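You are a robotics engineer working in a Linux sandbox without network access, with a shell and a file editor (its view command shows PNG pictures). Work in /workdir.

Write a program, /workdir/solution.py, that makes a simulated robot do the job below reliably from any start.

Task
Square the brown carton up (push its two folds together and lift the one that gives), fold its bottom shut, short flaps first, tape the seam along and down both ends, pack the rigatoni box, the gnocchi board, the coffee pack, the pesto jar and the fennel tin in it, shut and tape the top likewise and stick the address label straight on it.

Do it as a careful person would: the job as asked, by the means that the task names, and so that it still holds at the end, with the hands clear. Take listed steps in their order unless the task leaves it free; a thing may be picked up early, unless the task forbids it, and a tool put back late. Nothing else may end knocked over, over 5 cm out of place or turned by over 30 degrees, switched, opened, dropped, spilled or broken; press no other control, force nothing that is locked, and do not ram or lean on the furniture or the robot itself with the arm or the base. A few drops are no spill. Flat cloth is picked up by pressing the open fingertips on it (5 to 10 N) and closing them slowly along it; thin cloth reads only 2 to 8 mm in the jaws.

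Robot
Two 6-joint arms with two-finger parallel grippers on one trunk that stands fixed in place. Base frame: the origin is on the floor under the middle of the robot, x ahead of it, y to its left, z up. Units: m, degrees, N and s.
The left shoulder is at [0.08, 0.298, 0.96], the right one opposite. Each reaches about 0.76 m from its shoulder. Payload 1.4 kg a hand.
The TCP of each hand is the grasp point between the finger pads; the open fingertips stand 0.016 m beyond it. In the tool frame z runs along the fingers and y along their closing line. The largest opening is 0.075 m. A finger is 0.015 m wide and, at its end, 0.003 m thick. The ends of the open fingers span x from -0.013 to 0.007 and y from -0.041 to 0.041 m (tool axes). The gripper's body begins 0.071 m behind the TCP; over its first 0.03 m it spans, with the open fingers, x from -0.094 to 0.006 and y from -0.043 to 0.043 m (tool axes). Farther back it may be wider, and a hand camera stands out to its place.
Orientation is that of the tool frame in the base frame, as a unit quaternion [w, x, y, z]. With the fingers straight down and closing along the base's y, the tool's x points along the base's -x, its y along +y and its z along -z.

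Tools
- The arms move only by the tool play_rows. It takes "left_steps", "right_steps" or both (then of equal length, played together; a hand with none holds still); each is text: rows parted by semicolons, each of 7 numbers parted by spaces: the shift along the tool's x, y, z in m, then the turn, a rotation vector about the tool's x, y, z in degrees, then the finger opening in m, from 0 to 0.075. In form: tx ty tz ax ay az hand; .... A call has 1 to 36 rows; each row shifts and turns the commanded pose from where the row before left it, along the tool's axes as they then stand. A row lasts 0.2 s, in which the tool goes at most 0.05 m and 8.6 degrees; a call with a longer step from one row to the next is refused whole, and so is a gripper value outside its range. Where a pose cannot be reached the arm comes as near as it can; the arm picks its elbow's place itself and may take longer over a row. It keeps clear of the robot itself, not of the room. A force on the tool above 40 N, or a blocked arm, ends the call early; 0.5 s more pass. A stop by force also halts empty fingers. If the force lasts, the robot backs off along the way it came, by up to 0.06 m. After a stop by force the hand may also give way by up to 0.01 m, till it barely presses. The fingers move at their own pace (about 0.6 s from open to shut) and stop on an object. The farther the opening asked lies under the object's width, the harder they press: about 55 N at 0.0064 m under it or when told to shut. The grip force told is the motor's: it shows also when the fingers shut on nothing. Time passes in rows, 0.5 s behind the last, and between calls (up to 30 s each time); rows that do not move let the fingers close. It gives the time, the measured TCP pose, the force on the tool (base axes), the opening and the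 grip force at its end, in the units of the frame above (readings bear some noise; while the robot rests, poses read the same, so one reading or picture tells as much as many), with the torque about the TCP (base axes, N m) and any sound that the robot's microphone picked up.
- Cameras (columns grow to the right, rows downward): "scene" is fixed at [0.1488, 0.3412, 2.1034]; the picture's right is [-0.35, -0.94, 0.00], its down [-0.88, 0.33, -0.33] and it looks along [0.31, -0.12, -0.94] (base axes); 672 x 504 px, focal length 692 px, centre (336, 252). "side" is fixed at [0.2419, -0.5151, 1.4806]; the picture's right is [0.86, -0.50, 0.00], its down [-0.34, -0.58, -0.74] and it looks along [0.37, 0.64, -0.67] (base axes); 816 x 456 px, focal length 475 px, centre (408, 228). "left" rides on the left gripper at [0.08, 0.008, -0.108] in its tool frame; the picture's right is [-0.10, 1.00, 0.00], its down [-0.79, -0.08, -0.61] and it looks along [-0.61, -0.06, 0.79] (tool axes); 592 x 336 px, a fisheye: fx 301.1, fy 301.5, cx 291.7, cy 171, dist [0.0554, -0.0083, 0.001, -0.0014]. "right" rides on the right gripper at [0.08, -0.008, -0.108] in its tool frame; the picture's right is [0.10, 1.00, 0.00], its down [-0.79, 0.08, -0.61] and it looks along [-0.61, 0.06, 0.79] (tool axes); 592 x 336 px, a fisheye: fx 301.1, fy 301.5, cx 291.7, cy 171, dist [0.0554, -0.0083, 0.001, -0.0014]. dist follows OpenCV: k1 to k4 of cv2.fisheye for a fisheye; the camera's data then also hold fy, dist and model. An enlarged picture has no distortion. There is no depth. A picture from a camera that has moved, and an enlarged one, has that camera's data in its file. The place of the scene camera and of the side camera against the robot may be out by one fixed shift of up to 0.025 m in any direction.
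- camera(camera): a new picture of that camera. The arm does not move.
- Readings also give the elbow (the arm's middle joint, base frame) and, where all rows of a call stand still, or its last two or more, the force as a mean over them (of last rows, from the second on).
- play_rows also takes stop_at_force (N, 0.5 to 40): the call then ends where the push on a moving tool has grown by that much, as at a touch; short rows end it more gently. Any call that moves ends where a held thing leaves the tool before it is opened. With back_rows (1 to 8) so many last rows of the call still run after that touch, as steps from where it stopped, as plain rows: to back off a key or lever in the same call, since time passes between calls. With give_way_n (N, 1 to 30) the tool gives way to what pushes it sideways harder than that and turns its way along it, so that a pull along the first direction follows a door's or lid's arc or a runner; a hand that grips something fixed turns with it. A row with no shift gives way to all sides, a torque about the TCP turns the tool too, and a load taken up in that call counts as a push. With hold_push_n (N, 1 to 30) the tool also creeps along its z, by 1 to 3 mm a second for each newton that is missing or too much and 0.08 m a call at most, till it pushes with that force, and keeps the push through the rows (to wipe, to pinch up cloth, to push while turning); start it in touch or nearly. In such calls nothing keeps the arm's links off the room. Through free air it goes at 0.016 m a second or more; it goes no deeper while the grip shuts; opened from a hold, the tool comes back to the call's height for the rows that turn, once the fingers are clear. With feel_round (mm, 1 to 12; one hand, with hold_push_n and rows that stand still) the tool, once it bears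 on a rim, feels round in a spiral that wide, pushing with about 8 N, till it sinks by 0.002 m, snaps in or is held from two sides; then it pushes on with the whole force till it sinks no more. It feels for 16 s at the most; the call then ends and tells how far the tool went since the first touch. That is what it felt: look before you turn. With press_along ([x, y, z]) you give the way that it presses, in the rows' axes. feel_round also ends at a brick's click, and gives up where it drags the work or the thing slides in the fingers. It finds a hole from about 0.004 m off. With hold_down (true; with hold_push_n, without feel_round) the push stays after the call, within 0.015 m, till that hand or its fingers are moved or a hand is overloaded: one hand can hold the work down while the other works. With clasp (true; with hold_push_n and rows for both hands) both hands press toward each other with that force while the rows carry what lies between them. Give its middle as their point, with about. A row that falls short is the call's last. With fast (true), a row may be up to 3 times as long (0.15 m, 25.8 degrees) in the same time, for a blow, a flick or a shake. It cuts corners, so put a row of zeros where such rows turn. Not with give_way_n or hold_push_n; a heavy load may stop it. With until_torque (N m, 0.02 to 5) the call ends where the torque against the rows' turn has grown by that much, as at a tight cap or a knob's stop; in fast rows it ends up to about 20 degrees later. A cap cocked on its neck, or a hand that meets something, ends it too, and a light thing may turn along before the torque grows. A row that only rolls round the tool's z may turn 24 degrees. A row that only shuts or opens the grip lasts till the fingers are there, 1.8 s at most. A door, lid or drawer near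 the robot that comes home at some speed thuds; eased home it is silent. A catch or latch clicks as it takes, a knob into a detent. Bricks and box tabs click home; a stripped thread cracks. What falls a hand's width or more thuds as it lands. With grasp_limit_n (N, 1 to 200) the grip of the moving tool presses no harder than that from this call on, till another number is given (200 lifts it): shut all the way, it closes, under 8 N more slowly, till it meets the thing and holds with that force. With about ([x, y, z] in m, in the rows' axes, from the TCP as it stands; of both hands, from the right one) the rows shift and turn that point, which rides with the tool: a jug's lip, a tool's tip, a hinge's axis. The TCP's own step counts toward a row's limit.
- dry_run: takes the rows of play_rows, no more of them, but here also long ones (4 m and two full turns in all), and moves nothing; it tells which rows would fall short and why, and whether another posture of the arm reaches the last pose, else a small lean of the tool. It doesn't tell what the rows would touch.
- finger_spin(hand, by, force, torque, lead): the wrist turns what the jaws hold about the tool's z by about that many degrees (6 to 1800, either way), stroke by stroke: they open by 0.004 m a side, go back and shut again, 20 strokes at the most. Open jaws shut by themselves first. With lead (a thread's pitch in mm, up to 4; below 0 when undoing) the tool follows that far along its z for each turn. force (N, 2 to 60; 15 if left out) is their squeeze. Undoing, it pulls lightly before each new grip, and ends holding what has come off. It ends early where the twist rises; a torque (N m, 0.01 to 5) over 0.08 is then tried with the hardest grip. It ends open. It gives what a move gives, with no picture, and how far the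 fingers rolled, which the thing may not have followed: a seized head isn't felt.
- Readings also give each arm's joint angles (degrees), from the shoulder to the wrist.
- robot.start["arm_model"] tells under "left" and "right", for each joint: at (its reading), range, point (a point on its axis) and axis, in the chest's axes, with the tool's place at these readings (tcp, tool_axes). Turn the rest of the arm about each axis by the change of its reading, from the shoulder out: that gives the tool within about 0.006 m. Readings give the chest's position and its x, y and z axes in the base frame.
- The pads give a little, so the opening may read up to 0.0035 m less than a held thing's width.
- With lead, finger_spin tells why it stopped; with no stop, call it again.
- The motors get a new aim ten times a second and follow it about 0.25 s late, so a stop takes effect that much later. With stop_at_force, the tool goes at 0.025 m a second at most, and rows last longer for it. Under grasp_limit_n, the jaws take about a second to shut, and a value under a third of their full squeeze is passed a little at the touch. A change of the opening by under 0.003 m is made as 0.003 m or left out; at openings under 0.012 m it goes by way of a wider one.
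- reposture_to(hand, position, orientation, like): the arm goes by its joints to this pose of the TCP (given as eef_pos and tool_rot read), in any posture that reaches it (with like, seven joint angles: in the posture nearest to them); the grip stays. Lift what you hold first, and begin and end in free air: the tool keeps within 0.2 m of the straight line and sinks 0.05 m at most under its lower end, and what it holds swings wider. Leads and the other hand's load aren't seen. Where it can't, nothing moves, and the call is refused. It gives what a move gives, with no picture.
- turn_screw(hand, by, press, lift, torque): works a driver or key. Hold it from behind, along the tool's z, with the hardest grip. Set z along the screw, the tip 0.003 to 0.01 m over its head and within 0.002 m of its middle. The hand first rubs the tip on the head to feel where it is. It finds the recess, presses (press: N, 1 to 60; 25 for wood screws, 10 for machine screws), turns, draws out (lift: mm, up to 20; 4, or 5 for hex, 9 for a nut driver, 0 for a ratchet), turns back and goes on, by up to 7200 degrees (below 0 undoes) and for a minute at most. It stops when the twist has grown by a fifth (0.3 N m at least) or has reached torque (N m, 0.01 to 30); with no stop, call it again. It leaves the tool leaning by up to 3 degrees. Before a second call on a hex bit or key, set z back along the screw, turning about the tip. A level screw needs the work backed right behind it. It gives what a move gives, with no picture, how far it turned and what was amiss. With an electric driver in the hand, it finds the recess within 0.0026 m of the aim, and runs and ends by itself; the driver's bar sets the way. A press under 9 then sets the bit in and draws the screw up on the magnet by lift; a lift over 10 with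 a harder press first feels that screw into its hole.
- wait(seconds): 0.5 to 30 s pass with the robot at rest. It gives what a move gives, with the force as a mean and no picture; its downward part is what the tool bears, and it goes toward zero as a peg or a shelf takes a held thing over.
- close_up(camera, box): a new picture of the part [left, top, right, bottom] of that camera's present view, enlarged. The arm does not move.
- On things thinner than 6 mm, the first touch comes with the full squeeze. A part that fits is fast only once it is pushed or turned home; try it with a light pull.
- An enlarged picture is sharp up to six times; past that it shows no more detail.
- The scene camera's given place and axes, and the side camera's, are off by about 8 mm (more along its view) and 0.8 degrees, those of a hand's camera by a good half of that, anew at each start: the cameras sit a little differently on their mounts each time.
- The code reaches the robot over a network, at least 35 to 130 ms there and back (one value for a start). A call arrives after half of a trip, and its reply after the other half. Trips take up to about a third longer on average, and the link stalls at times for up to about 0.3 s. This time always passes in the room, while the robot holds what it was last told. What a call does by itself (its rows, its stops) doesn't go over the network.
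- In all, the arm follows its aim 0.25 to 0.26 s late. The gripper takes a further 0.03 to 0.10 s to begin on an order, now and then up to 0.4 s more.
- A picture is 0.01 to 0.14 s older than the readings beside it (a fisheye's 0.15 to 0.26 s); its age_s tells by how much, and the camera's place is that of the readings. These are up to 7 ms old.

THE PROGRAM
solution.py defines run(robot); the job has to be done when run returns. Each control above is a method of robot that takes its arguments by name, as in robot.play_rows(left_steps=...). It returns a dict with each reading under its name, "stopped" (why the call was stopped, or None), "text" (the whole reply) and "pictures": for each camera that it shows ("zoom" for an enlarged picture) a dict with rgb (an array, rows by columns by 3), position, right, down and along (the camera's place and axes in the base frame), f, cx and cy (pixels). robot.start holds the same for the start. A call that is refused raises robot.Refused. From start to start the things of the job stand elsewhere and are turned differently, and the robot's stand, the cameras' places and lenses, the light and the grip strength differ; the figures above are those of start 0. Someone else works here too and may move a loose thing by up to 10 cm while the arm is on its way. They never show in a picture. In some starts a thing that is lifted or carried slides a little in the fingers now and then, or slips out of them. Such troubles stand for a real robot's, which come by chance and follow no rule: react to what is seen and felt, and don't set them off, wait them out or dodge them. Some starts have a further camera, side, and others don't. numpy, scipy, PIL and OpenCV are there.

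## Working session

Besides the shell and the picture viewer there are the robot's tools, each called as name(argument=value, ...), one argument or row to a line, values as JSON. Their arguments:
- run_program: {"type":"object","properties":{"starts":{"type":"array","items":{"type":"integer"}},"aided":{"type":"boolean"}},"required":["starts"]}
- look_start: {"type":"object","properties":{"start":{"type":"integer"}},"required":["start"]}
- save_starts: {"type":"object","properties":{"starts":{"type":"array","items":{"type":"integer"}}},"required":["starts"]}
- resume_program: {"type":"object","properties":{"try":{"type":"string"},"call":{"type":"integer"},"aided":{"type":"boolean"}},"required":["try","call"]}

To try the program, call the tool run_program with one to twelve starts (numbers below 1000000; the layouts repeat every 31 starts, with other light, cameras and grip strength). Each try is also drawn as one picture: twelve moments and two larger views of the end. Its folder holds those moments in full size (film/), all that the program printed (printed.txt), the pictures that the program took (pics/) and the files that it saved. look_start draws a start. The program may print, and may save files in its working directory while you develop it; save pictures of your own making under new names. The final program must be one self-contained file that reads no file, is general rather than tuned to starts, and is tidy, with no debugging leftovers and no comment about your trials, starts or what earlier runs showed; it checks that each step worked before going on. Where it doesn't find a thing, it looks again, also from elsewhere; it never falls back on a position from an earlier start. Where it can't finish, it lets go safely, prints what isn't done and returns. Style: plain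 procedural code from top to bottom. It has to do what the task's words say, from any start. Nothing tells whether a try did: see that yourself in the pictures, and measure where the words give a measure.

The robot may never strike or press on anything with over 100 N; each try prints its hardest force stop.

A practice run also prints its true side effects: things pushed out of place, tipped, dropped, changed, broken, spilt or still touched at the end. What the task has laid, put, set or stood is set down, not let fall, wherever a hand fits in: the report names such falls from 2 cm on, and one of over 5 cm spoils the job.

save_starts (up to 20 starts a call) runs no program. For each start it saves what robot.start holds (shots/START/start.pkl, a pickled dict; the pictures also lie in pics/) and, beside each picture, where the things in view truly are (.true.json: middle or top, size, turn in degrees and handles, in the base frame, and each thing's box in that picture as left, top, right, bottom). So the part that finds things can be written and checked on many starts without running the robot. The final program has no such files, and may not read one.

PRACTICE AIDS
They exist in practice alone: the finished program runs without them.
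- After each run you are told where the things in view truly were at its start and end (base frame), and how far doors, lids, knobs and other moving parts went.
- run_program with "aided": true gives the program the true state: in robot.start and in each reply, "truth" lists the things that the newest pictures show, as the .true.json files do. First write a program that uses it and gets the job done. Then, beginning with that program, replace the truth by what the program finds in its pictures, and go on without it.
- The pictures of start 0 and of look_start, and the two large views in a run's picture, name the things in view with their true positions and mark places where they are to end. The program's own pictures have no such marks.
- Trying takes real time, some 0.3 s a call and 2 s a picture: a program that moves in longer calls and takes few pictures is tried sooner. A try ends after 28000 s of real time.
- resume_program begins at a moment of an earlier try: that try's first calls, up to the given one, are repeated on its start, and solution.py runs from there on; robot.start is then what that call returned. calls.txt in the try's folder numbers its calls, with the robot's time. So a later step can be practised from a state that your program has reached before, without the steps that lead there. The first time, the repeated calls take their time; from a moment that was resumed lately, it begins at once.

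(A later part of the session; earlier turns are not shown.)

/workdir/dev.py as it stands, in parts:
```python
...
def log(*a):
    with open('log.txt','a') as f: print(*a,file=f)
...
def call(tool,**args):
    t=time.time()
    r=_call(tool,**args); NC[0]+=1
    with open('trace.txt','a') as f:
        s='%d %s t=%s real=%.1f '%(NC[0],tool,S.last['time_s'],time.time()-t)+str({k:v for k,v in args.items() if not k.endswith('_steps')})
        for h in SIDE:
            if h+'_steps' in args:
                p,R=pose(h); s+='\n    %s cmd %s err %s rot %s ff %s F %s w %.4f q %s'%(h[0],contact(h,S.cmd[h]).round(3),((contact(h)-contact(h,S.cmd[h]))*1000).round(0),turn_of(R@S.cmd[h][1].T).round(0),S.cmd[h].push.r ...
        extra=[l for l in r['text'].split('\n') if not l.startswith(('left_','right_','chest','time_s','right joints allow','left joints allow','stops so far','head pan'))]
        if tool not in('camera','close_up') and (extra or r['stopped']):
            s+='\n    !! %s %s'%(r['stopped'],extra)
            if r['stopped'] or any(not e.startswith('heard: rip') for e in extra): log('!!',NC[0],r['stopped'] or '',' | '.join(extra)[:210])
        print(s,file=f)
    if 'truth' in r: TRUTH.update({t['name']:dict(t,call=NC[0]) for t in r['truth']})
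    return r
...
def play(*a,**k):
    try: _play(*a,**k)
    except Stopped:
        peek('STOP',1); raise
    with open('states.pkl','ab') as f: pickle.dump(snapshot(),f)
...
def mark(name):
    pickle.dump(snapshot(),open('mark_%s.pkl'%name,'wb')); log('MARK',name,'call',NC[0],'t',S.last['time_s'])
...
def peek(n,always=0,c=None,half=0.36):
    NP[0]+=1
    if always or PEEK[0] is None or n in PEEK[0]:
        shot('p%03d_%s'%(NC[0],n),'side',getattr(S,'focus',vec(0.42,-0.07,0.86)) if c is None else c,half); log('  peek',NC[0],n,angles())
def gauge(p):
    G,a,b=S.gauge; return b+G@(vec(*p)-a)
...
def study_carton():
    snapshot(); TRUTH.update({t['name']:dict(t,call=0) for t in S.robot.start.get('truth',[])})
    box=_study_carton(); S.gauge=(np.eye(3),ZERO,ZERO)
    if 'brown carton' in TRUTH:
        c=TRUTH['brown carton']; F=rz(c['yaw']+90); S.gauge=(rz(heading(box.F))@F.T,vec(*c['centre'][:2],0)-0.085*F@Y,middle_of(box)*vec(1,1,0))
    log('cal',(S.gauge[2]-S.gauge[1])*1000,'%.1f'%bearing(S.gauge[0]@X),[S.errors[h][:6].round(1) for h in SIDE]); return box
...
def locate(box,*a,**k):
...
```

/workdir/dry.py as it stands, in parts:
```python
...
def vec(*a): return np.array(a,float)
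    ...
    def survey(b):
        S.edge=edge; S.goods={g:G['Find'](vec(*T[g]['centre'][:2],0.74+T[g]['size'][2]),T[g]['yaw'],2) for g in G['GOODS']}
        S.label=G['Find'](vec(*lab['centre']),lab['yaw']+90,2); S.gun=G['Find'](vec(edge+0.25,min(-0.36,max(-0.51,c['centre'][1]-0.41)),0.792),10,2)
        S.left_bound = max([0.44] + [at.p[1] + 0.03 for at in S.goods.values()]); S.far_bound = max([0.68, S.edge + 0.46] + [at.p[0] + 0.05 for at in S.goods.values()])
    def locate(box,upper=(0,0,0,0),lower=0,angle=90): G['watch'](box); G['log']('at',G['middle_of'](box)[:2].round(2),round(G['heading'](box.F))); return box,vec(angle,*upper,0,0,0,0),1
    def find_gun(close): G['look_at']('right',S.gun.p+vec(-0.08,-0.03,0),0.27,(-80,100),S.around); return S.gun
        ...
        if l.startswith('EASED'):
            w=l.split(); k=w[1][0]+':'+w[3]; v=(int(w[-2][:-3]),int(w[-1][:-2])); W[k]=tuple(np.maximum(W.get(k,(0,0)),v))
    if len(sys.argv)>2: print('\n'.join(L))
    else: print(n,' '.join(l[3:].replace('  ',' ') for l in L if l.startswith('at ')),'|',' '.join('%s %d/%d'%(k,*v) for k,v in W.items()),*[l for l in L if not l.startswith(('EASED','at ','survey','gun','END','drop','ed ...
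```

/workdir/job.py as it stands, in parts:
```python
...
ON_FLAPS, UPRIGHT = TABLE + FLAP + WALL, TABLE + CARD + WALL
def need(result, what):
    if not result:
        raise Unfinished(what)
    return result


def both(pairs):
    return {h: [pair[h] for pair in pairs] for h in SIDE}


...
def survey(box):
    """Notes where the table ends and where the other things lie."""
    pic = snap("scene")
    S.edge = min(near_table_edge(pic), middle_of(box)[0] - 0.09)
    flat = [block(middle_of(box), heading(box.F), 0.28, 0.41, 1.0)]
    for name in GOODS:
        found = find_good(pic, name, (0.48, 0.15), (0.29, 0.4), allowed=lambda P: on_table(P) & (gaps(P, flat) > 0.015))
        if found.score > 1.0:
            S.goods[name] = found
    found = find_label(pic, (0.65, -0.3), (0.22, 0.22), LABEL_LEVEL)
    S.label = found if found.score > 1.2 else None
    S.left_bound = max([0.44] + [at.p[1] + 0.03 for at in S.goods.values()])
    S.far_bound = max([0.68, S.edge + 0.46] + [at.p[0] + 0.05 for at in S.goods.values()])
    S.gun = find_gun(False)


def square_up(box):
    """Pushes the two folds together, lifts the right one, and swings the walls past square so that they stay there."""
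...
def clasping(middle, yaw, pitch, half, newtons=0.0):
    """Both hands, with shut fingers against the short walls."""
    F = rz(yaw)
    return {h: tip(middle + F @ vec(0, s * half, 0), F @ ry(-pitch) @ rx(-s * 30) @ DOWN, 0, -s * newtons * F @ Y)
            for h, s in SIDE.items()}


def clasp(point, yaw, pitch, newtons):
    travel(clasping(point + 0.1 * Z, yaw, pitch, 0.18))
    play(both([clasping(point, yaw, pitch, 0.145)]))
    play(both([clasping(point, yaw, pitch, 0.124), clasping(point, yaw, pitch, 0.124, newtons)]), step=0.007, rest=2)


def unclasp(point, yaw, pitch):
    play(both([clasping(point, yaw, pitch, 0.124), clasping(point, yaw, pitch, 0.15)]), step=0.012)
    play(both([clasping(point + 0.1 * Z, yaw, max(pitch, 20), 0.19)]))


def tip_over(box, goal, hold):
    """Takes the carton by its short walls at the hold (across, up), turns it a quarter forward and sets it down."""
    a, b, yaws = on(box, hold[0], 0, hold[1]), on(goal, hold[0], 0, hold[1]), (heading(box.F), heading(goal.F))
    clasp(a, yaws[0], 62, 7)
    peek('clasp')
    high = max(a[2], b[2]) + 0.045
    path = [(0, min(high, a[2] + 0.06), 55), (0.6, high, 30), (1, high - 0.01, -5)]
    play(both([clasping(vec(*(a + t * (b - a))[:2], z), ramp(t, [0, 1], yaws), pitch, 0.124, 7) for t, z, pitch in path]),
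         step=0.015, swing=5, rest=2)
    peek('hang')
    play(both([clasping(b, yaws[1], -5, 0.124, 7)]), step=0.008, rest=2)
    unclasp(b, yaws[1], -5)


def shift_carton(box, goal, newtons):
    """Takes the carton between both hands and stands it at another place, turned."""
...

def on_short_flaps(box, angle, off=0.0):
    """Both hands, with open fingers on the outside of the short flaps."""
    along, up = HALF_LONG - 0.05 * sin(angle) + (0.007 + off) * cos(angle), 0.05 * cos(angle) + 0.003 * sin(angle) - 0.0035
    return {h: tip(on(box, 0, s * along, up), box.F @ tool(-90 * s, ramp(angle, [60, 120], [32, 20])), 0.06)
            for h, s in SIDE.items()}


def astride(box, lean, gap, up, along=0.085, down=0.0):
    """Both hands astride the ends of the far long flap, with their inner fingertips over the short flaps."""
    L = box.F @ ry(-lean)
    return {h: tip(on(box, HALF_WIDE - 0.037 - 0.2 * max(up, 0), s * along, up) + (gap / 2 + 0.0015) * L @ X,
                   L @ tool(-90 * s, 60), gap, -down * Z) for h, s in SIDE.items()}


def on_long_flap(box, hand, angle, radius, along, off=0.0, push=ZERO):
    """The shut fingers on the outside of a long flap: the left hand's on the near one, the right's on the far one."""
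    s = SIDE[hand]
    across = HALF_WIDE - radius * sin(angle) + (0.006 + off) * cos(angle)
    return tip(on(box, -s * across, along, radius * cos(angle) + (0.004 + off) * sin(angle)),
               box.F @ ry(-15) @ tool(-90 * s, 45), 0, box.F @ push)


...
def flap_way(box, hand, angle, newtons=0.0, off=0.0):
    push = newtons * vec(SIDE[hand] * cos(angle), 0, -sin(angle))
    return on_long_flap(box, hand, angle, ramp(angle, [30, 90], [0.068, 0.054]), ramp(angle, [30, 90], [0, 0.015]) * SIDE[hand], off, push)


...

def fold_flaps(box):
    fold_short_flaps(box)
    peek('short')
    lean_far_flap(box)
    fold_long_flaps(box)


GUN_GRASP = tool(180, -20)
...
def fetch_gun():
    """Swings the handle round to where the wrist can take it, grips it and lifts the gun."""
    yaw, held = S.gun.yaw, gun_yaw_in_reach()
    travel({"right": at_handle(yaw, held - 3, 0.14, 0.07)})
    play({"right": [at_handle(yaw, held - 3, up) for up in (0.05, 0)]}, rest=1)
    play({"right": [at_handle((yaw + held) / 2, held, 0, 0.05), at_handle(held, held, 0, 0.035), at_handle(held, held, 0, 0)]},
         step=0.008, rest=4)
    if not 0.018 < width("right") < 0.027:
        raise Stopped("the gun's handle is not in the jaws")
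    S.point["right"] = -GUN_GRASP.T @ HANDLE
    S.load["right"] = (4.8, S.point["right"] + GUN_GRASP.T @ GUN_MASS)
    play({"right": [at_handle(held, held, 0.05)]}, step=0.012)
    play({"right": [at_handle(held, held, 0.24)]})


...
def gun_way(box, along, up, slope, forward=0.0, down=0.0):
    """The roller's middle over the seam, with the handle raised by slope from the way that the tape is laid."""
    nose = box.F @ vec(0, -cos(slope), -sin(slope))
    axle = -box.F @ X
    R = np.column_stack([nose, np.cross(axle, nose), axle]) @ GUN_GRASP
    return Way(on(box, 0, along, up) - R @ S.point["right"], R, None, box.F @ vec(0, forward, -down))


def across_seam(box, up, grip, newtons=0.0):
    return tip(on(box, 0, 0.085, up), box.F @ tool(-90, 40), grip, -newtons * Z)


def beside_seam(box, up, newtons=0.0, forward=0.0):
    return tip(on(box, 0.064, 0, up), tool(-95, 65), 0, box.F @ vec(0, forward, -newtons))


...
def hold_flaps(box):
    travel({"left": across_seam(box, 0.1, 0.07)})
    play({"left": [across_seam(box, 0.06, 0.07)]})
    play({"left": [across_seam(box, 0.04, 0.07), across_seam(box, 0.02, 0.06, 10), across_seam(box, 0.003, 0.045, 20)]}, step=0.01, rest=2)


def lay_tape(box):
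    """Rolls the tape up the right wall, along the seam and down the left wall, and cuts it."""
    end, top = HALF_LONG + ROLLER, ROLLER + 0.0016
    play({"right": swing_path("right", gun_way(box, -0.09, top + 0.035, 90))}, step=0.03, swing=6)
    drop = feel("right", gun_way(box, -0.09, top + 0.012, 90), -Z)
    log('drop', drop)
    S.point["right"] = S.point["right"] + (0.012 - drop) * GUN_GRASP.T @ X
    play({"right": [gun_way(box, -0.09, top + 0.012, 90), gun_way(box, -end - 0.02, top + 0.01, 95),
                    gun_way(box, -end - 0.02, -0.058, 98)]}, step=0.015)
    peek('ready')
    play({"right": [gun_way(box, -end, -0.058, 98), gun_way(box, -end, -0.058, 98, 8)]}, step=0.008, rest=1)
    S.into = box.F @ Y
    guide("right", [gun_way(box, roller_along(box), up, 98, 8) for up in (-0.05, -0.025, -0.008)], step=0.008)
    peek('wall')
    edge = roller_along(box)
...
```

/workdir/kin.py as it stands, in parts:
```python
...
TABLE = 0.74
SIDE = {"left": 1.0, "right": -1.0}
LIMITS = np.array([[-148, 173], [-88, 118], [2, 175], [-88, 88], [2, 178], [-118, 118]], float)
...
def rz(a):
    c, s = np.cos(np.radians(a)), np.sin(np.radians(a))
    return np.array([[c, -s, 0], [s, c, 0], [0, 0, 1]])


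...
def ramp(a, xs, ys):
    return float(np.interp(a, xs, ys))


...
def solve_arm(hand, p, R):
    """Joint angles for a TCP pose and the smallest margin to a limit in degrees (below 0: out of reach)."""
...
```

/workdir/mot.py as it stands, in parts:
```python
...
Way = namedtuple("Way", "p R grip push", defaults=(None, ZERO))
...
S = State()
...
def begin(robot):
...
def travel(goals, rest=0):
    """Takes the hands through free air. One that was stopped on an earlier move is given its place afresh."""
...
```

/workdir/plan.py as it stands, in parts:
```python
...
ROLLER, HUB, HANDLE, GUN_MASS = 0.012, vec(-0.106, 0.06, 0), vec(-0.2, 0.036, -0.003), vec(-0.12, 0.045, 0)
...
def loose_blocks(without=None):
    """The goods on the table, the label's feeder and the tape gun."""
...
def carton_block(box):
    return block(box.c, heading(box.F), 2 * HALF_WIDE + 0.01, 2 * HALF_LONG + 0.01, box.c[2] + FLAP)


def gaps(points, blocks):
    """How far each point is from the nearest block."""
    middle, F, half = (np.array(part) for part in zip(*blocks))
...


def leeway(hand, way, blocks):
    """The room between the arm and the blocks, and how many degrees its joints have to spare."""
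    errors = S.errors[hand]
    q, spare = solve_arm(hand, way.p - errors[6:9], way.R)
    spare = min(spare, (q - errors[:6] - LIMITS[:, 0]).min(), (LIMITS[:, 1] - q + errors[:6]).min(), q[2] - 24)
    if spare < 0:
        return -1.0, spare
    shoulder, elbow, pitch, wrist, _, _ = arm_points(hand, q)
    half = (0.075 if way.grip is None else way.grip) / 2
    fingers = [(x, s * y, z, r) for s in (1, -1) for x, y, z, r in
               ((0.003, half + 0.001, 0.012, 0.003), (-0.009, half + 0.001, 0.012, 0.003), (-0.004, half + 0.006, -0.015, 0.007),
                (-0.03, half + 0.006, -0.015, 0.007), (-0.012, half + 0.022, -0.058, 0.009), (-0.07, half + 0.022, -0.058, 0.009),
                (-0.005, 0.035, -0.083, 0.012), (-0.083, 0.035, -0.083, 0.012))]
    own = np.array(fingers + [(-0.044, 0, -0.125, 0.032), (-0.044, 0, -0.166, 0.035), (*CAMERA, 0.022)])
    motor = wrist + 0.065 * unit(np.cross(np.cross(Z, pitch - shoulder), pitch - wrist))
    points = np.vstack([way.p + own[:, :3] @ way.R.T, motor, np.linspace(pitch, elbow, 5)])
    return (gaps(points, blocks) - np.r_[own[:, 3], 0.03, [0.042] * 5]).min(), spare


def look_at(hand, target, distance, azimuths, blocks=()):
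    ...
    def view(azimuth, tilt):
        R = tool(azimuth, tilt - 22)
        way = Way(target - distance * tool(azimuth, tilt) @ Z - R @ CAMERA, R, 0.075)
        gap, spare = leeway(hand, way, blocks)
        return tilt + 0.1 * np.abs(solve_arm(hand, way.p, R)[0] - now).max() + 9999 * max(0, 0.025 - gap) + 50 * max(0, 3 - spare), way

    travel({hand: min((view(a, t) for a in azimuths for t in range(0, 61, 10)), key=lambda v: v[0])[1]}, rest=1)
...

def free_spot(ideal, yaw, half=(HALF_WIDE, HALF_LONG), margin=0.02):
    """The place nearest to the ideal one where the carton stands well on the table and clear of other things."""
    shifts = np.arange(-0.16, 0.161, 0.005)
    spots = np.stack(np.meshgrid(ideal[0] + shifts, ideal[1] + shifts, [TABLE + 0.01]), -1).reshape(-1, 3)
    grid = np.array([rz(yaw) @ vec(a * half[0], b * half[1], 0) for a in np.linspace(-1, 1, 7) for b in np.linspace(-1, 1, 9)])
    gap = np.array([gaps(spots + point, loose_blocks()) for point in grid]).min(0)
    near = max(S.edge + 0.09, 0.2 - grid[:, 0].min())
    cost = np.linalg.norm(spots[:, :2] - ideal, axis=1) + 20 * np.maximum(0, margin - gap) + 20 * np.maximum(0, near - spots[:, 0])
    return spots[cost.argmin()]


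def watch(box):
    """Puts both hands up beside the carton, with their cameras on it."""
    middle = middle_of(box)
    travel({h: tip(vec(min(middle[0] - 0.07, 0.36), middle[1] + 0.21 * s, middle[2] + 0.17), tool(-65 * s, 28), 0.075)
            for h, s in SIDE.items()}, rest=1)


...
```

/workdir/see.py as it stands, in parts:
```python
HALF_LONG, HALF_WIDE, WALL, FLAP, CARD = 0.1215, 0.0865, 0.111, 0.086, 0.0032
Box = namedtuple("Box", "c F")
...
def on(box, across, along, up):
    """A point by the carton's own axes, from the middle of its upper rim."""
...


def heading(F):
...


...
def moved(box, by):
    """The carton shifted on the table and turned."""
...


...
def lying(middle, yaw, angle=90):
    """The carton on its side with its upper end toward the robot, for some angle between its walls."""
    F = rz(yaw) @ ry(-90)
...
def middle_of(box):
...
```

```bash
cd /workdir && python3 - <<'E'
s=open('plan.py').read()
a=s.index('def leeway('); b=s.index('    shoulder, elbow, pitch, wrist, _, _')
s=s[:a]+'''def to_spare(hand, way):
    """How many degrees the joints have left at a waypoint; below 0, it is out of reach."""
    errors = S.errors[hand]
    q, spare = solve_arm(hand, way.p - errors[6:9], way.R)
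    return min(spare + 3, (q - errors[:6] - LIMITS[:, 0]).min(), (LIMITS[:, 1] - q + errors[:6]).min(), q[2] - 24 + min(spare, 0))


def strain(pairs):
    """How many degrees the joints lack for these waypoints of the hands."""
    return sum(max(0, 3 - to_spare(h, way)) for pair in pairs for h, way in pair.items())


def leeway(hand, way, blocks):
    """The room between the arm and the blocks."""
    q = solve_arm(hand, way.p, way.R)[0]
'''+s[b:]
s=s.replace("[0.042] * 5]).min(), spare","[0.042] * 5]).min()")
s=s.replace('''        gap, spare = leeway(hand, way, blocks)
        return tilt + 0.1 * np.abs(solve_arm(hand, way.p, R)[0] - now).max() + 9999 * max(0, 0.025 - gap) + 50 * max(0, 3 - spare), way
''','''        swing = np.abs(solve_arm(hand, way.p, R)[0] - now).max()
        return tilt + 0.1 * swing + 9999 * max(0, 0.025 - leeway(hand, way, blocks)) + 50 * strain([{hand: way}]), way
''')
a=s.index('def free_spot('); b=s.index('def watch(')
s=s[:a]+'''def free_spot(ideal, work, yaws=(0,), margin=0.02):
    """The carton as near to the ideal as it stands well on the table, is clear of other things, and lets the hands work."""
    shifts, options = np.arange(-0.18, 0.181, 0.01), []
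    moves = np.stack(np.meshgrid(shifts, shifts, [0.0]), -1).reshape(-1, 3)
    for yaw in yaws:
        box = moved(ideal, (0, 0, yaw))
        rim = np.array([on(box, a * HALF_WIDE, b * HALF_LONG, up) for a in (-1, -0.5, 0, 0.5, 1) for b in np.linspace(-1, 1, 7)
                        for up in (-WALL, -0.04, 0.02, FLAP)]) * vec(1, 1, 0) + (TABLE + 0.01) * Z
        gap = np.array([gaps(moves + point, loose_blocks()) for point in np.unique(rim.round(3), axis=0)]).min(0)
        short = np.maximum(S.edge + 0.09 - middle_of(box)[0], 0.19 - rim[:, 0].min()) - moves[:, 0]
        costs = np.linalg.norm(moves, axis=1) + 0.002 * abs(yaw) + 10 * np.maximum(0, margin - gap) + 20 * np.maximum(0, short)
        options += [(costs[k], moved(box, moves[k])) for k in np.argsort(costs)[:250]]
    return min(options, key=lambda option: option[0] + 0.008 * strain(work(option[1])))[1]


'''+s[b:]
open('plan.py','w').write(s)
s=open('job.py').read()
s=s.replace('''    travel(clasping(point + 0.1 * Z, yaw, pitch, 0.18))''','''    travel(clasping(point + 0.1 * Z, yaw, min(pitch, 35), 0.18))''')
s=s.replace("yaw, max(pitch, 20), 0.19)","yaw, np.clip(pitch, 20, 35), 0.18)")
a=s.index('def tip_over('); b=s.index('def on_short_flaps')
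s=s[:a]+'''def shift_carton(box, goal, newtons=7):
    """Takes the carton between both hands and sets it down at another place, turned."""
    a, b = (middle_of(at) + 0.015 * Z for at in (box, goal))
    yaws = heading(box.F), heading(goal.F)
    pitch = min(range(50, 9, -5), key=lambda pitch: strain([clasping(p, yaw, pitch, 0.14) for p, yaw in zip((a, b), yaws)]))
    clasp(a, yaws[0], pitch, newtons)
    play(both([clasping(a + t * (b - a) + 0.015 * Z, ramp(t, [0, 1], yaws), pitch, 0.124, newtons) for t in np.linspace(0, 1, 8)]),
         step=0.012, swing=5)
    play(both([clasping(b - 0.002 * Z, yaws[1], pitch, 0.124, newtons)]), step=0.006, rest=1)
    unclasp(b, yaws[1], pitch)


def tipping(box, hold):
    return [clasping(on(box, hold[0], 0, hold[1]), heading(box.F), 62, 0.14)]


def tip_over(box, goal, hold):
    """Takes the carton by its short walls at the hold (across, up), turns it a quarter forward and sets it down."""
    a, b = (on(at, hold[0], 0, hold[1]) for at in (box, goal))
    yaws = heading(box.F), heading(goal.F)
    clasp(a, yaws[0], 62, 7)
    peek('clasp')
    high = max(a[2], b[2]) + 0.045
    path = [(0, min(high, a[2] + 0.06), 55), (0.6, high, 30), (1, high - 0.01, -5)]
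    play(both([clasping(vec(*(a + t * (b - a))[:2], z), ramp(t, [0, 1], yaws), pitch, 0.124, 7) for t, z, pitch in path]),
         step=0.015, swing=5, rest=2)
    peek('hang')
    play(both([clasping(b, yaws[1], -5, 0.124, 7)]), step=0.008, rest=2)
    unclasp(b, yaws[1], -5)


'''+s[b:]
s=s.replace('''def fold_flaps(box):''','''def folding(box):
    return [astride(box, 15, 0.075, 0.035, 0.105), astride(box, 72, 0.0125, 0.002), {h: flap_way(box, h, 90) for h in SIDE},
            {"left": on_long_flap(box, "left", 0, 0.012, 0), "right": flap_way(box, "right", 30)}, on_short_flaps(box, 120)]


def fold_flaps(box):''')
s=s.replace('''def lay_tape(box):''','''def taping(box):
    return [{"left": across_seam(box, 0.003, 0.045)}, {"left": beside_seam(box, 0.004)}] + [
        {"right": gun_way(box, *at)} for at in ((-0.155, 0.02, 95), (-0.155, -0.058, 98), (0.14, 0.012, 42), (0.14, -0.055, 42))]


def lay_tape(box):''')
s=s.replace("return Way(on(box, 0, along, up) - R @ S.point[\"right\"], R,","return Way(on(box, 0, along, up) - R @ S.roller, R,")
s=s.replace('''    S.point["right"] = -GUN_GRASP.T @ HANDLE
''','''    S.point["right"] = S.roller = -GUN_GRASP.T @ HANDLE
''').replace('''    S.point["right"] = S.point["right"] + (0.012''','''    S.point["right"] = S.roller = S.roller + (0.012''')
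s=s.replace('''    S.gun = find_gun(False)
''','''    S.gun, S.roller = find_gun(False), -GUN_GRASP.T @ HANDLE
''')
open('job.py','w').write(s)
s=open('dev.py').read()
s=s.replace("if not l.startswith(('left_'","if l and not l.startswith(('left_'")
open('dev.py','w').write(s)
s=open('dry.py').read()
s=s.replace("        S.edge=edge;","        S.roller=-G['GUN_GRASP'].T@G['HANDLE']; S.edge=edge;")
s=s.replace("k=w[1][0]+':'+w[3];","k=w[1][0]+':'+w[3][:8];").replace("for k,v in W.items())","for k,v in W.items() if k[2:]!='watch' and v[0]+v[1]>11)")
s=s.replace("G['log']('at',G['middle_of'](box)[:2].round(2),round(G['heading'](box.F)))","G['log']('at','%.0f,%.0f/%.0f'%(*G['middle_of'](box)[:2]*100,G['heading'](box.F))) if np.abs(box.c-getattr(S,'was',0)).max()>0.001 else 0; S.was=box.c")
open('dry.py','w').write(s)
E
cat > f1.py <<'E'
def main(robot):
    begin(robot); PEEK[0]=('push','over','hang','lean','near','half','down')
    flat=study_carton(); survey(flat); log('survey',S.edge,len(S.goods),S.label,S.gun); mark('survey')
    square_up(flat)
    m=middle_of(flat); h=heading(flat.F); hold=(0,-WALL/2+0.03)
    box=need(locate(lying(m+0.06*rz(h)@Y,h)),'sq')[0]; mark('square')
    if strain(tipping(box,hold))>4:
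        goal=free_spot(lying((0.43,-0.05),0),lambda b: tipping(b,hold)); shift_carton(box,goal); box=need(locate(goal),'sh')[0]
    goal=free_spot(Box(vec(0.42,-0.04,ON_FLAPS),np.eye(3)),folding,(0,-10,10))
    tip_over(box,goal,hold)
    box=need(locate(goal),'stand')[0]; mark('stand')
    fold_flaps(box)
    box=need(locate(box,(45,45,60,60)),'fold')[0]; mark('fold')
    goal=free_spot(Box(vec(0.42,-0.12,ON_FLAPS),rz(48)),taping,(0,-5,5))
    shift_carton(box,goal,7)
    box=need(locate(goal,(45,45,60,60)),'turn')[0]; mark('turn')
    S.around=[carton_block(box)]; S.gun=find_gun(True); log('gun',S.gun,TRUTH.get('red tape gun') and gauge(TRUTH['red tape gun']['centre'])+rz(10)@vec(0.037,0.0074,0))
    fetch_gun(); mark('gun')
    hold_flaps(box); lay_tape(box)
E
export OMP_NUM_THREADS=1 OPENBLAS_NUM_THREADS=1; time python3 dry.py f1.py 2>&1 | cut -c1-200
```

```text
0 51,3/0 42,-4/0 42,-12/48 | r:square_u 26/0 l:square_u 17/0 r:unclasp 27/0 l:lay_tape 15/0 
1 51,-15/2 41,-11/0 42,-12/48 | r:lean_far 30/0 r:fold_lon 22/0 r:unclasp 27/0 r:lay_tape 12/0 l:lay_tape 15/0 
2 46,-7/13 42,-4/0 42,-12/48 | r:unclasp 27/0 l:lay_tape 15/0 
3 49,-4/-10 42,-4/0 42,-12/48 | r:square_u 23/0 l:square_u 16/0 r:unclasp 27/0 l:lay_tape 15/0 
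4 38,4/-4 42,-4/0 42,-12/48 | r:square_u 28/0 r:unclasp 27/0 l:lay_tape 15/0 
5 41,-6/9 42,-4/0 42,-12/48 | r:unclasp 27/0 l:lay_tape 15/0 
6 46,-13/-24 41,-9/0 42,-12/48 | l:square_u 26/0 r:square_u 15/0 r:lean_far 22/0 r:fold_lon 14/0 r:unclasp 27/0 r:lay_tape 12/0 l:lay_tape 15/0 
7 42,-15/-11 42,-4/0 42,-12/48 | r:unclasp 27/0 l:lay_tape 15/0 
8 41,-12/0 42,-7/0 42,-12/48 | r:lean_far 12/0 r:unclasp 27/0 l:lay_tape 15/0 
9 41,-7/0 42,-4/0 42,-12/48 | r:unclasp 27/0 l:lay_tape 15/0 
10 49,3/0 42,-4/0 42,-12/48 | r:square_u 24/0 r:unclasp 27/0 l:lay_tape 15/0 
11 46,3/0 42,-4/0 42,-12/48 | r:square_u 22/0 r:unclasp 27/0 l:lay_tape 15/0 
12 43,-12/6 42,-4/0 42,-12/48 | r:unclasp 27/0 l:lay_tape 15/0 
13 48,-5/11 42,-4/0 42,-12/48 | r:unclasp 27/0 l:lay_tape 15/0 
14 48,2/6 46,-4/0 46,-11/48 | r:square_u 17/0 r:unclasp 28/0 r:fetch_gu 14/0 r:lay_tape 15/0 l:lay_tape 15/0 
15 46,-10/-9 42,-4/0 42,-12/48 | r:square_u 15/0 r:unclasp 27/0 l:lay_tape 15/0 
16 23,-24/-43 48,9/0 42,9/0 34,-25/48 | l:square_u 15/0 r:clasp 48/0 r:shift_ca 31/0 l:lean_far 20/0 l:fold_lon 17/0 r:unclasp 43/0 r:look_at 22/0 r:lay_tape 13/0 
17 46,-12/0 42,-4/0 42,-12/48 | r:unclasp 27/0 l:lay_tape 15/0 
18 36,-7/0 43,-6/0 42,-6/0 42,-12/48 | r:unclasp 27/0 l:lay_tape 15/0 
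19 39,-13/2 42,-4/0 42,-12/48 | r:unclasp 27/0 l:lay_tape 15/0 
20 40,-9/3 42,-4/0 42,-12/48 | r:unclasp 27/0 l:lay_tape 15/0 
21 44,-7/3 42,-4/0 42,-12/48 | r:unclasp 27/0 l:lay_tape 15/0 
22 42,4/20 43,-5/0 42,-4/0 42,-12/48 | r:square_u 14/0 r:unclasp 27/0 l:lay_tape 15/0 
23 40,-7/17 42,-4/0 42,-12/48 | r:unclasp 27/0 l:lay_tape 15/0 
24 33,-5/-5 43,-5/0 42,-4/0 42,-11/48 | r:unclasp 26/0 l:lay_tape 16/0 
25 48,-3/14 42,-4/0 42,-12/48 | r:unclasp 27/0 l:lay_tape 15/0 
26 36,-16/16 38,-4/10 42,-12/48 | r:lean_far 24/0 r:fold_lon 16/0 r:unclasp 27/0 l:lay_tape 15/0 
27 45,1/6 42,-4/0 42,-12/48 | r:square_u 19/0 r:unclasp 27/0 l:lay_tape 15/0 
28 39,1/28 42,-4/0 42,-12/48 | r:unclasp 27/0 l:lay_tape 15/0 
29 40,-11/-1 42,-4/0 42,-12/48 | r:unclasp 27/0 l:lay_tape 15/0 
30 50,-0/-36 42,-4/0 41,-11/48 | l:square_u 51/0 r:square_u 36/0 r:unclasp 27/0 l:lay_tape 17/0 
real	1m12.200s
user	1m11.821s
sys	0m0.300s
```

```bash
cd /workdir; wc -l kin.py mot.py see.py plan.py job.py dev.py f1.py; cat kin.py mot.py
```

```text
   99 kin.py
  230 mot.py
  382 see.py
  117 plan.py
  412 job.py
  104 dev.py
   19 f1.py
 1363 total
from collections import namedtuple

import cv2
import numpy as np
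from scipy.spatial.transform import Rotation as Rot

TABLE = 0.74
SIDE = {"left": 1.0, "right": -1.0}
LIMITS = np.array([[-148, 173], [-88, 118], [2, 175], [-88, 88], [2, 178], [-118, 118]], float)
DOWN = np.diag([-1.0, 1.0, -1.0])
WRIST_TO_TCP = np.array([0.044, 0.0, 0.1664])
X, Y, Z = np.eye(3)


def vec(*a):
    return np.array(a, float)


def unit(v):
    v = np.asarray(v, float)
    return v / (np.linalg.norm(v) + 1e-12)


def rx(a):
    c, s = np.cos(np.radians(a)), np.sin(np.radians(a))
    return np.array([[1, 0, 0], [0, c, -s], [0, s, c]])


def ry(a):
    c, s = np.cos(np.radians(a)), np.sin(np.radians(a))
    return np.array([[c, 0, s], [0, 1, 0], [-s, 0, c]])


def rz(a):
    c, s = np.cos(np.radians(a)), np.sin(np.radians(a))
    return np.array([[c, -s, 0], [s, c, 0], [0, 0, 1]])


def turn(v):
    return Rot.from_rotvec(np.radians(v)).as_matrix()


def turn_of(R):
    return np.degrees(Rot.from_matrix(R).as_rotvec())


def wrap(a):
    return (a + 180.0) % 360.0 - 180.0


def sin(a):
    return np.sin(np.radians(a))


def cos(a):
    return np.cos(np.radians(a))


def ramp(a, xs, ys):
    return float(np.interp(a, xs, ys))


def bearing(v):
    return np.degrees(np.arctan2(v[1], v[0]))


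def arm_points(hand, q):
    """Shoulder, elbow, wrist pitch joint, wrist middle, TCP and tool axes for six joint angles."""
    s = SIDE[hand]
    A = rz(-s * q[0])
    shoulder = vec(0.06, 0.3 * s, 0.96) + A @ vec(0.02, 0, 0)
    elbow = shoulder + A @ ry(q[1]) @ vec(0, 0, 0.264)
    pitch = elbow + A @ ry(q[1] + q[2]) @ vec(-0.06, 0, 0.245)
    wrist = pitch + A @ ry(q[1] + q[2] + q[3]) @ vec(0, 0, 0.074)
    R = A @ ry(q[1] + q[2] + q[3] - 180) @ rx(s * (q[4] - 90)) @ DOWN @ rz(-s * q[5])
    return shoulder, elbow, pitch, wrist, wrist + R @ WRIST_TO_TCP, R


def solve_arm(hand, p, R):
    """Joint angles for a TCP pose and the smallest margin to a limit in degrees (below 0: out of reach)."""
    s = SIDE[hand]
    w = p - R @ WRIST_TO_TCP - vec(0.06, 0.3 * s, 0.96)
    az = np.degrees(np.arctan2(w[1], w[0]))
    M = rz(-az) @ R
    z = M[:, 2]
    yaw = np.degrees(np.arcsin(np.clip(z[1], -1, 1)))
    phi = wrap(np.degrees(np.arctan2(-z[0], -z[2])) + 45) - 45
    N = (ry(phi) @ rx(yaw) @ DOWN).T @ M
    roll = np.degrees(np.arctan2(N[1, 0], N[0, 0]))
    r = np.hypot(w[0], w[1]) - 0.02 + 0.074 * np.sin(np.radians(phi))
    h = w[2] + 0.074 * np.cos(np.radians(phi))
    a, b, d = 0.264, 0.25224, np.hypot(r, h)
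    c = (d * d - a * a - b * b) / (2 * a * b)
    bend = np.arccos(np.clip(c, -1, 1))
    q2 = np.degrees(np.arctan2(r, h) - np.arctan2(b * np.sin(bend), a + b * np.cos(bend)))
    q3 = np.degrees(bend) + 13.76
    q = vec(-s * az, q2, q3, phi + 180 - q2 - q3, 90 + s * yaw, -s * roll)
    margin = min((q - LIMITS[:, 0]).min(), (LIMITS[:, 1] - q).min(), (a + b - d) * 1000)
    return q, margin


STIFFNESS = vec(380, 430, 230, 23, 13, 11)
TIP = vec(-0.003, 0.0, 0.016)
ZERO = np.zeros(3)
Way = namedtuple("Way", "p R grip push", defaults=(None, ZERO))


class State:
    """What the program knows: the robot, its last reply and the commanded poses."""


class Stopped(Exception):
    """A move did not get through."""


class Unfinished(Exception):
    """A step of the job cannot be done."""


S = State()


def read_pose(hand):
    w = S.last[hand + "_tool_rot"]
    return vec(*S.last[hand + "_eef_pos"]), Rot.from_quat([w[1], w[2], w[3], w[0]]).as_matrix()


def offset_pose(hand, p, R, offsets):
    """The pose that the tool has when the joints stand so many degrees further."""
    q = solve_arm(hand, p, R)[0]
    p0, R0 = arm_points(hand, q)[4:]
    p1, R1 = arm_points(hand, q + offsets)[4:]
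    return p + p1 - p0, R1 @ R0.T @ R


def true_pose(hand, p, R, errors):
    """Where the tool is when it reads so. The errors begin with six of the joints and three of the arm's place."""
    p, R = offset_pose(hand, p, R, errors[:6])
    return p + errors[6:9], R


def pose(hand):
    return true_pose(hand, *read_pose(hand), S.errors[hand])


def tip_at(hand):
    p, R = pose(hand)
    return p + R @ TIP


def force(hand):
    return vec(*S.last.get(hand + "_mean force", S.last[hand + "_ft_force"]))


def width(hand):
    return S.last[hand + "_grip_width"]


def call(tool, **args):
    reply = getattr(S.robot, tool)(**args)
    if "left_eef_pos" in reply:
        S.last = reply
    return reply


def begin(robot):
    S.robot, S.last = robot, robot.start
    S.errors = {"left": np.zeros(15), "right": np.zeros(15), "scene": np.zeros(6)}
    S.white, S.adrift = {}, set()
    S.load = {h: (0.0, ZERO) for h in SIDE}
    S.point, S.into = {h: TIP for h in SIDE}, ZERO
    S.first = {h: read_pose(h) for h in SIDE}
    S.sent = dict(S.first)
    S.goods, S.label, S.gun, S.around = {}, None, None, []
    S.cmd = {h: Way(*pose(h), 0.075) for h in SIDE}


def tool(azimuth, tilt=0.0, roll=0.0):
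    """Tool axes: fingers down, leant by tilt so that they point along the azimuth, rolled about themselves."""
    return rz(azimuth) @ ry(-tilt) @ DOWN @ rz(roll)


def tip(p, R, grip=None, push=ZERO):
    """The waypoint that puts the middle between the fingertips at p."""
    return Way(p - R @ TIP, R, grip, push)


def blend(a, b, t):
    return Way(a.p + t * (b.p - a.p), a.R @ turn(t * turn_of(a.R.T @ b.R)), b.grip, a.push + t * (b.push - a.push))


def eased(hand, p, R, spare=3.0):
    """The pose, turned about the working point or drawn in as little as keeps the joints off their ends."""
    point = p + R @ S.point[hand]
    for _ in range(40):
        q = solve_arm(hand, point - R @ S.point[hand], R)[0]
        allowed = np.clip(q, LIMITS[:, 0] + spare, LIMITS[:, 1] - spare)
        shoulder, _, pitch, _, _, R = arm_points(hand, allowed)
        if q[2] < 28:
            axis = np.cross(pitch - point, shoulder - point)
            if np.linalg.norm(axis) > 0.04:
                R = turn(unit(axis)) @ R
            else:
                point = point + 0.002 * unit(shoulder - point)
        elif np.abs(q - allowed).max() < 1:
            break
    return point - R @ S.point[hand], R


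def command(hand, way):
    """The pose to ask for, so that the soft joints come to rest at the waypoint under its push and the load."""
    bend = np.zeros(6)
    weight, centre = S.load[hand]
    if weight or way.push.any():
        q = solve_arm(hand, way.p, way.R)[0]
        near = [arm_points(hand, q + d)[4:] for d in np.vstack([np.zeros(6), 0.1 * np.eye(6)])]
        work = np.array([(p + R @ S.point[hand]) @ way.push + (p + R @ centre)[2] * weight for p, R in near])
        bend = np.degrees((work[1:] - work[0]) / np.radians(0.1) / STIFFNESS)
    errors = S.errors[hand]
    return eased(hand, *offset_pose(hand, way.p - errors[6:9], way.R, bend - errors[:6]))


def play(paths, step=0.03, swing=7.0, rest=0, **options):
    """Takes each hand through its list of waypoints; the lists run in step."""
    rows = {h: [] for h in paths}
    at = {h: S.cmd[h] for h in paths}
    sent = {h: S.sent[h] for h in paths}
    for k in range(max(len(w) for w in paths.values())):
        goal, n = {}, 1
        for h, ways in paths.items():
            g = Way(*ways[min(k, len(ways) - 1)])
            goal[h] = g._replace(grip=at[h].grip) if g.grip is None else g
            (p0, R0), sent[h] = sent[h], command(h, g)
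            n = max(n, np.linalg.norm(sent[h][0] - p0) / step, np.linalg.norm(turn_of(R0.T @ sent[h][1])) / swing)
        n = int(np.ceil(n - 1e-6))
        for h in paths:
            rows[h] += [blend(at[h], goal[h], (i + 1) / n) for i in range(n)]
        at = goal
    for h in rows:
        rows[h] += [rows[h][-1]] * rest
    for k in range(0, len(rows[h]), 36):
        for h in rows:
            text = []
            for way in rows[h][k:k + 36]:
                (p0, R0), (p1, R1) = S.sent[h], command(h, way)
                shift, spin = R0.T @ (p1 - p0), turn_of(R0.T @ R1)
                part = 1 / max(1.0, np.linalg.norm(shift) / 0.049, np.linalg.norm(spin) / 8.5)
                text.append("%.5f %.5f %.5f %.3f %.3f %.3f %.4f" % (*(part * shift), *(part * spin), way.grip))
                S.sent[h], S.cmd[h] = (p0 + R0 @ (part * shift), R0 @ turn(part * spin)), way
            options[h + "_steps"] = ";".join(text)
        reply = call("play_rows", **options)
        if reply["stopped"] or "out of reach" in reply["text"]:
            for h in rows:
                S.sent[h], S.cmd[h] = read_pose(h), Way(*pose(h), S.cmd[h].grip)
            S.adrift |= set(rows)
            raise Stopped(reply["stopped"] or "out of reach")


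def contact(hand, way=None):
    """Where the hand's working point is, or would be at a waypoint."""
    p, R = pose(hand) if way is None else way[:2]
    return p + R @ S.point[hand]


def effort(hand):
    """The force that the working point exerts, judged by how far it lags behind its waypoint."""
    way = S.cmd[hand]
    q = solve_arm(hand, way.p, way.R)[0]
    near = np.array([contact(hand, arm_points(hand, q + d)[4:]) for d in np.vstack([np.zeros(6), 0.1 * np.eye(6)])])
    lever = (near[1:] - near[0]) / np.radians(0.1)
    softness = lever.T @ (lever / STIFFNESS[:, None]) + 0.0006 * np.eye(3)
    return way.push + np.linalg.solve(softness, contact(hand, way) - contact(hand))


def guide(hand, ways, most=3.0, **options):
    """Like play for one hand, but makes up for what holds it back. Along its push the hand follows the surface."""
    for way in ways:
        into, drag = unit(way.push), effort(hand)
        for normal in (S.into, into):
            drag = drag - normal * (normal @ drag)
        drag *= min(1.0, most / (np.linalg.norm(drag) + 1e-9))
        depth = np.clip(into @ (contact(hand) - contact(hand, way)), -0.012, 0.012) if S.into @ into > 0.9 else 0.0
        S.into = into
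        play({hand: [way._replace(p=way.p + depth * into, push=way.push + drag)]}, **options)


def raised(way, by, grip=None):
    return Way(way.p + by * Z, way.R, grip)


def drawn_back(way, by):
    return Way(way.p - by * way.R @ Z, way.R, way.grip)


def joint_path(hand, *postures):
    """Waypoints along which the joints turn evenly from one posture to the next."""
    postures = [solve_arm(hand, *S.cmd[hand][:2])[0], *postures]
    return [Way(*arm_points(hand, a + t * (b - a))[4:], 0.075)
            for a, b in zip(postures, postures[1:]) for t in np.linspace(0.25, 1, 4)]


def swing_path(hand, goal, n=6):
    """Waypoints along which the joints turn evenly, while the hand's working point goes straight."""
    start = S.cmd[hand]
    q0, q1 = (solve_arm(hand, *eased(hand, *way[:2]))[0] for way in (start, goal))
    a, b = contact(hand, start), contact(hand, goal)
    turns = [arm_points(hand, q0 + (q1 - q0) * k / n)[5] for k in range(1, n)]
    return [Way(a + (b - a) * (k + 1) / n - R @ S.point[hand], R, goal.grip) for k, R in enumerate(turns)] + [goal]


def travel(goals, rest=0):
    """Takes the hands through free air. One that was stopped on an earlier move is given its place afresh."""
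    play({h: swing_path(h, way) for h, way in goals.items()}, step=0.035, rest=rest)
    for hand in S.adrift & set(goals):
        x, y, z, w = Rot.from_matrix(S.sent[hand][1]).as_quat().tolist()
        call("reposture_to", hand=hand, position=S.sent[hand][0].tolist(), orientation=[w, x, y, z])
        S.adrift.remove(hand)


def feel(hand, way, direction, far=0.03):
    """Steps from a waypoint along a direction till the working point is held back; gives how far it had got then."""
    play({hand: [way]}, rest=1)
    free = direction @ (contact(hand) - contact(hand, way))
    for depth in np.arange(0.005, far, 0.005):
        play({hand: [way._replace(p=way.p + depth * direction)]}, rest=1)
        reached = direction @ (contact(hand) - contact(hand, way))
        if depth + free - reached > 0.004:
            return reached
    return None
```

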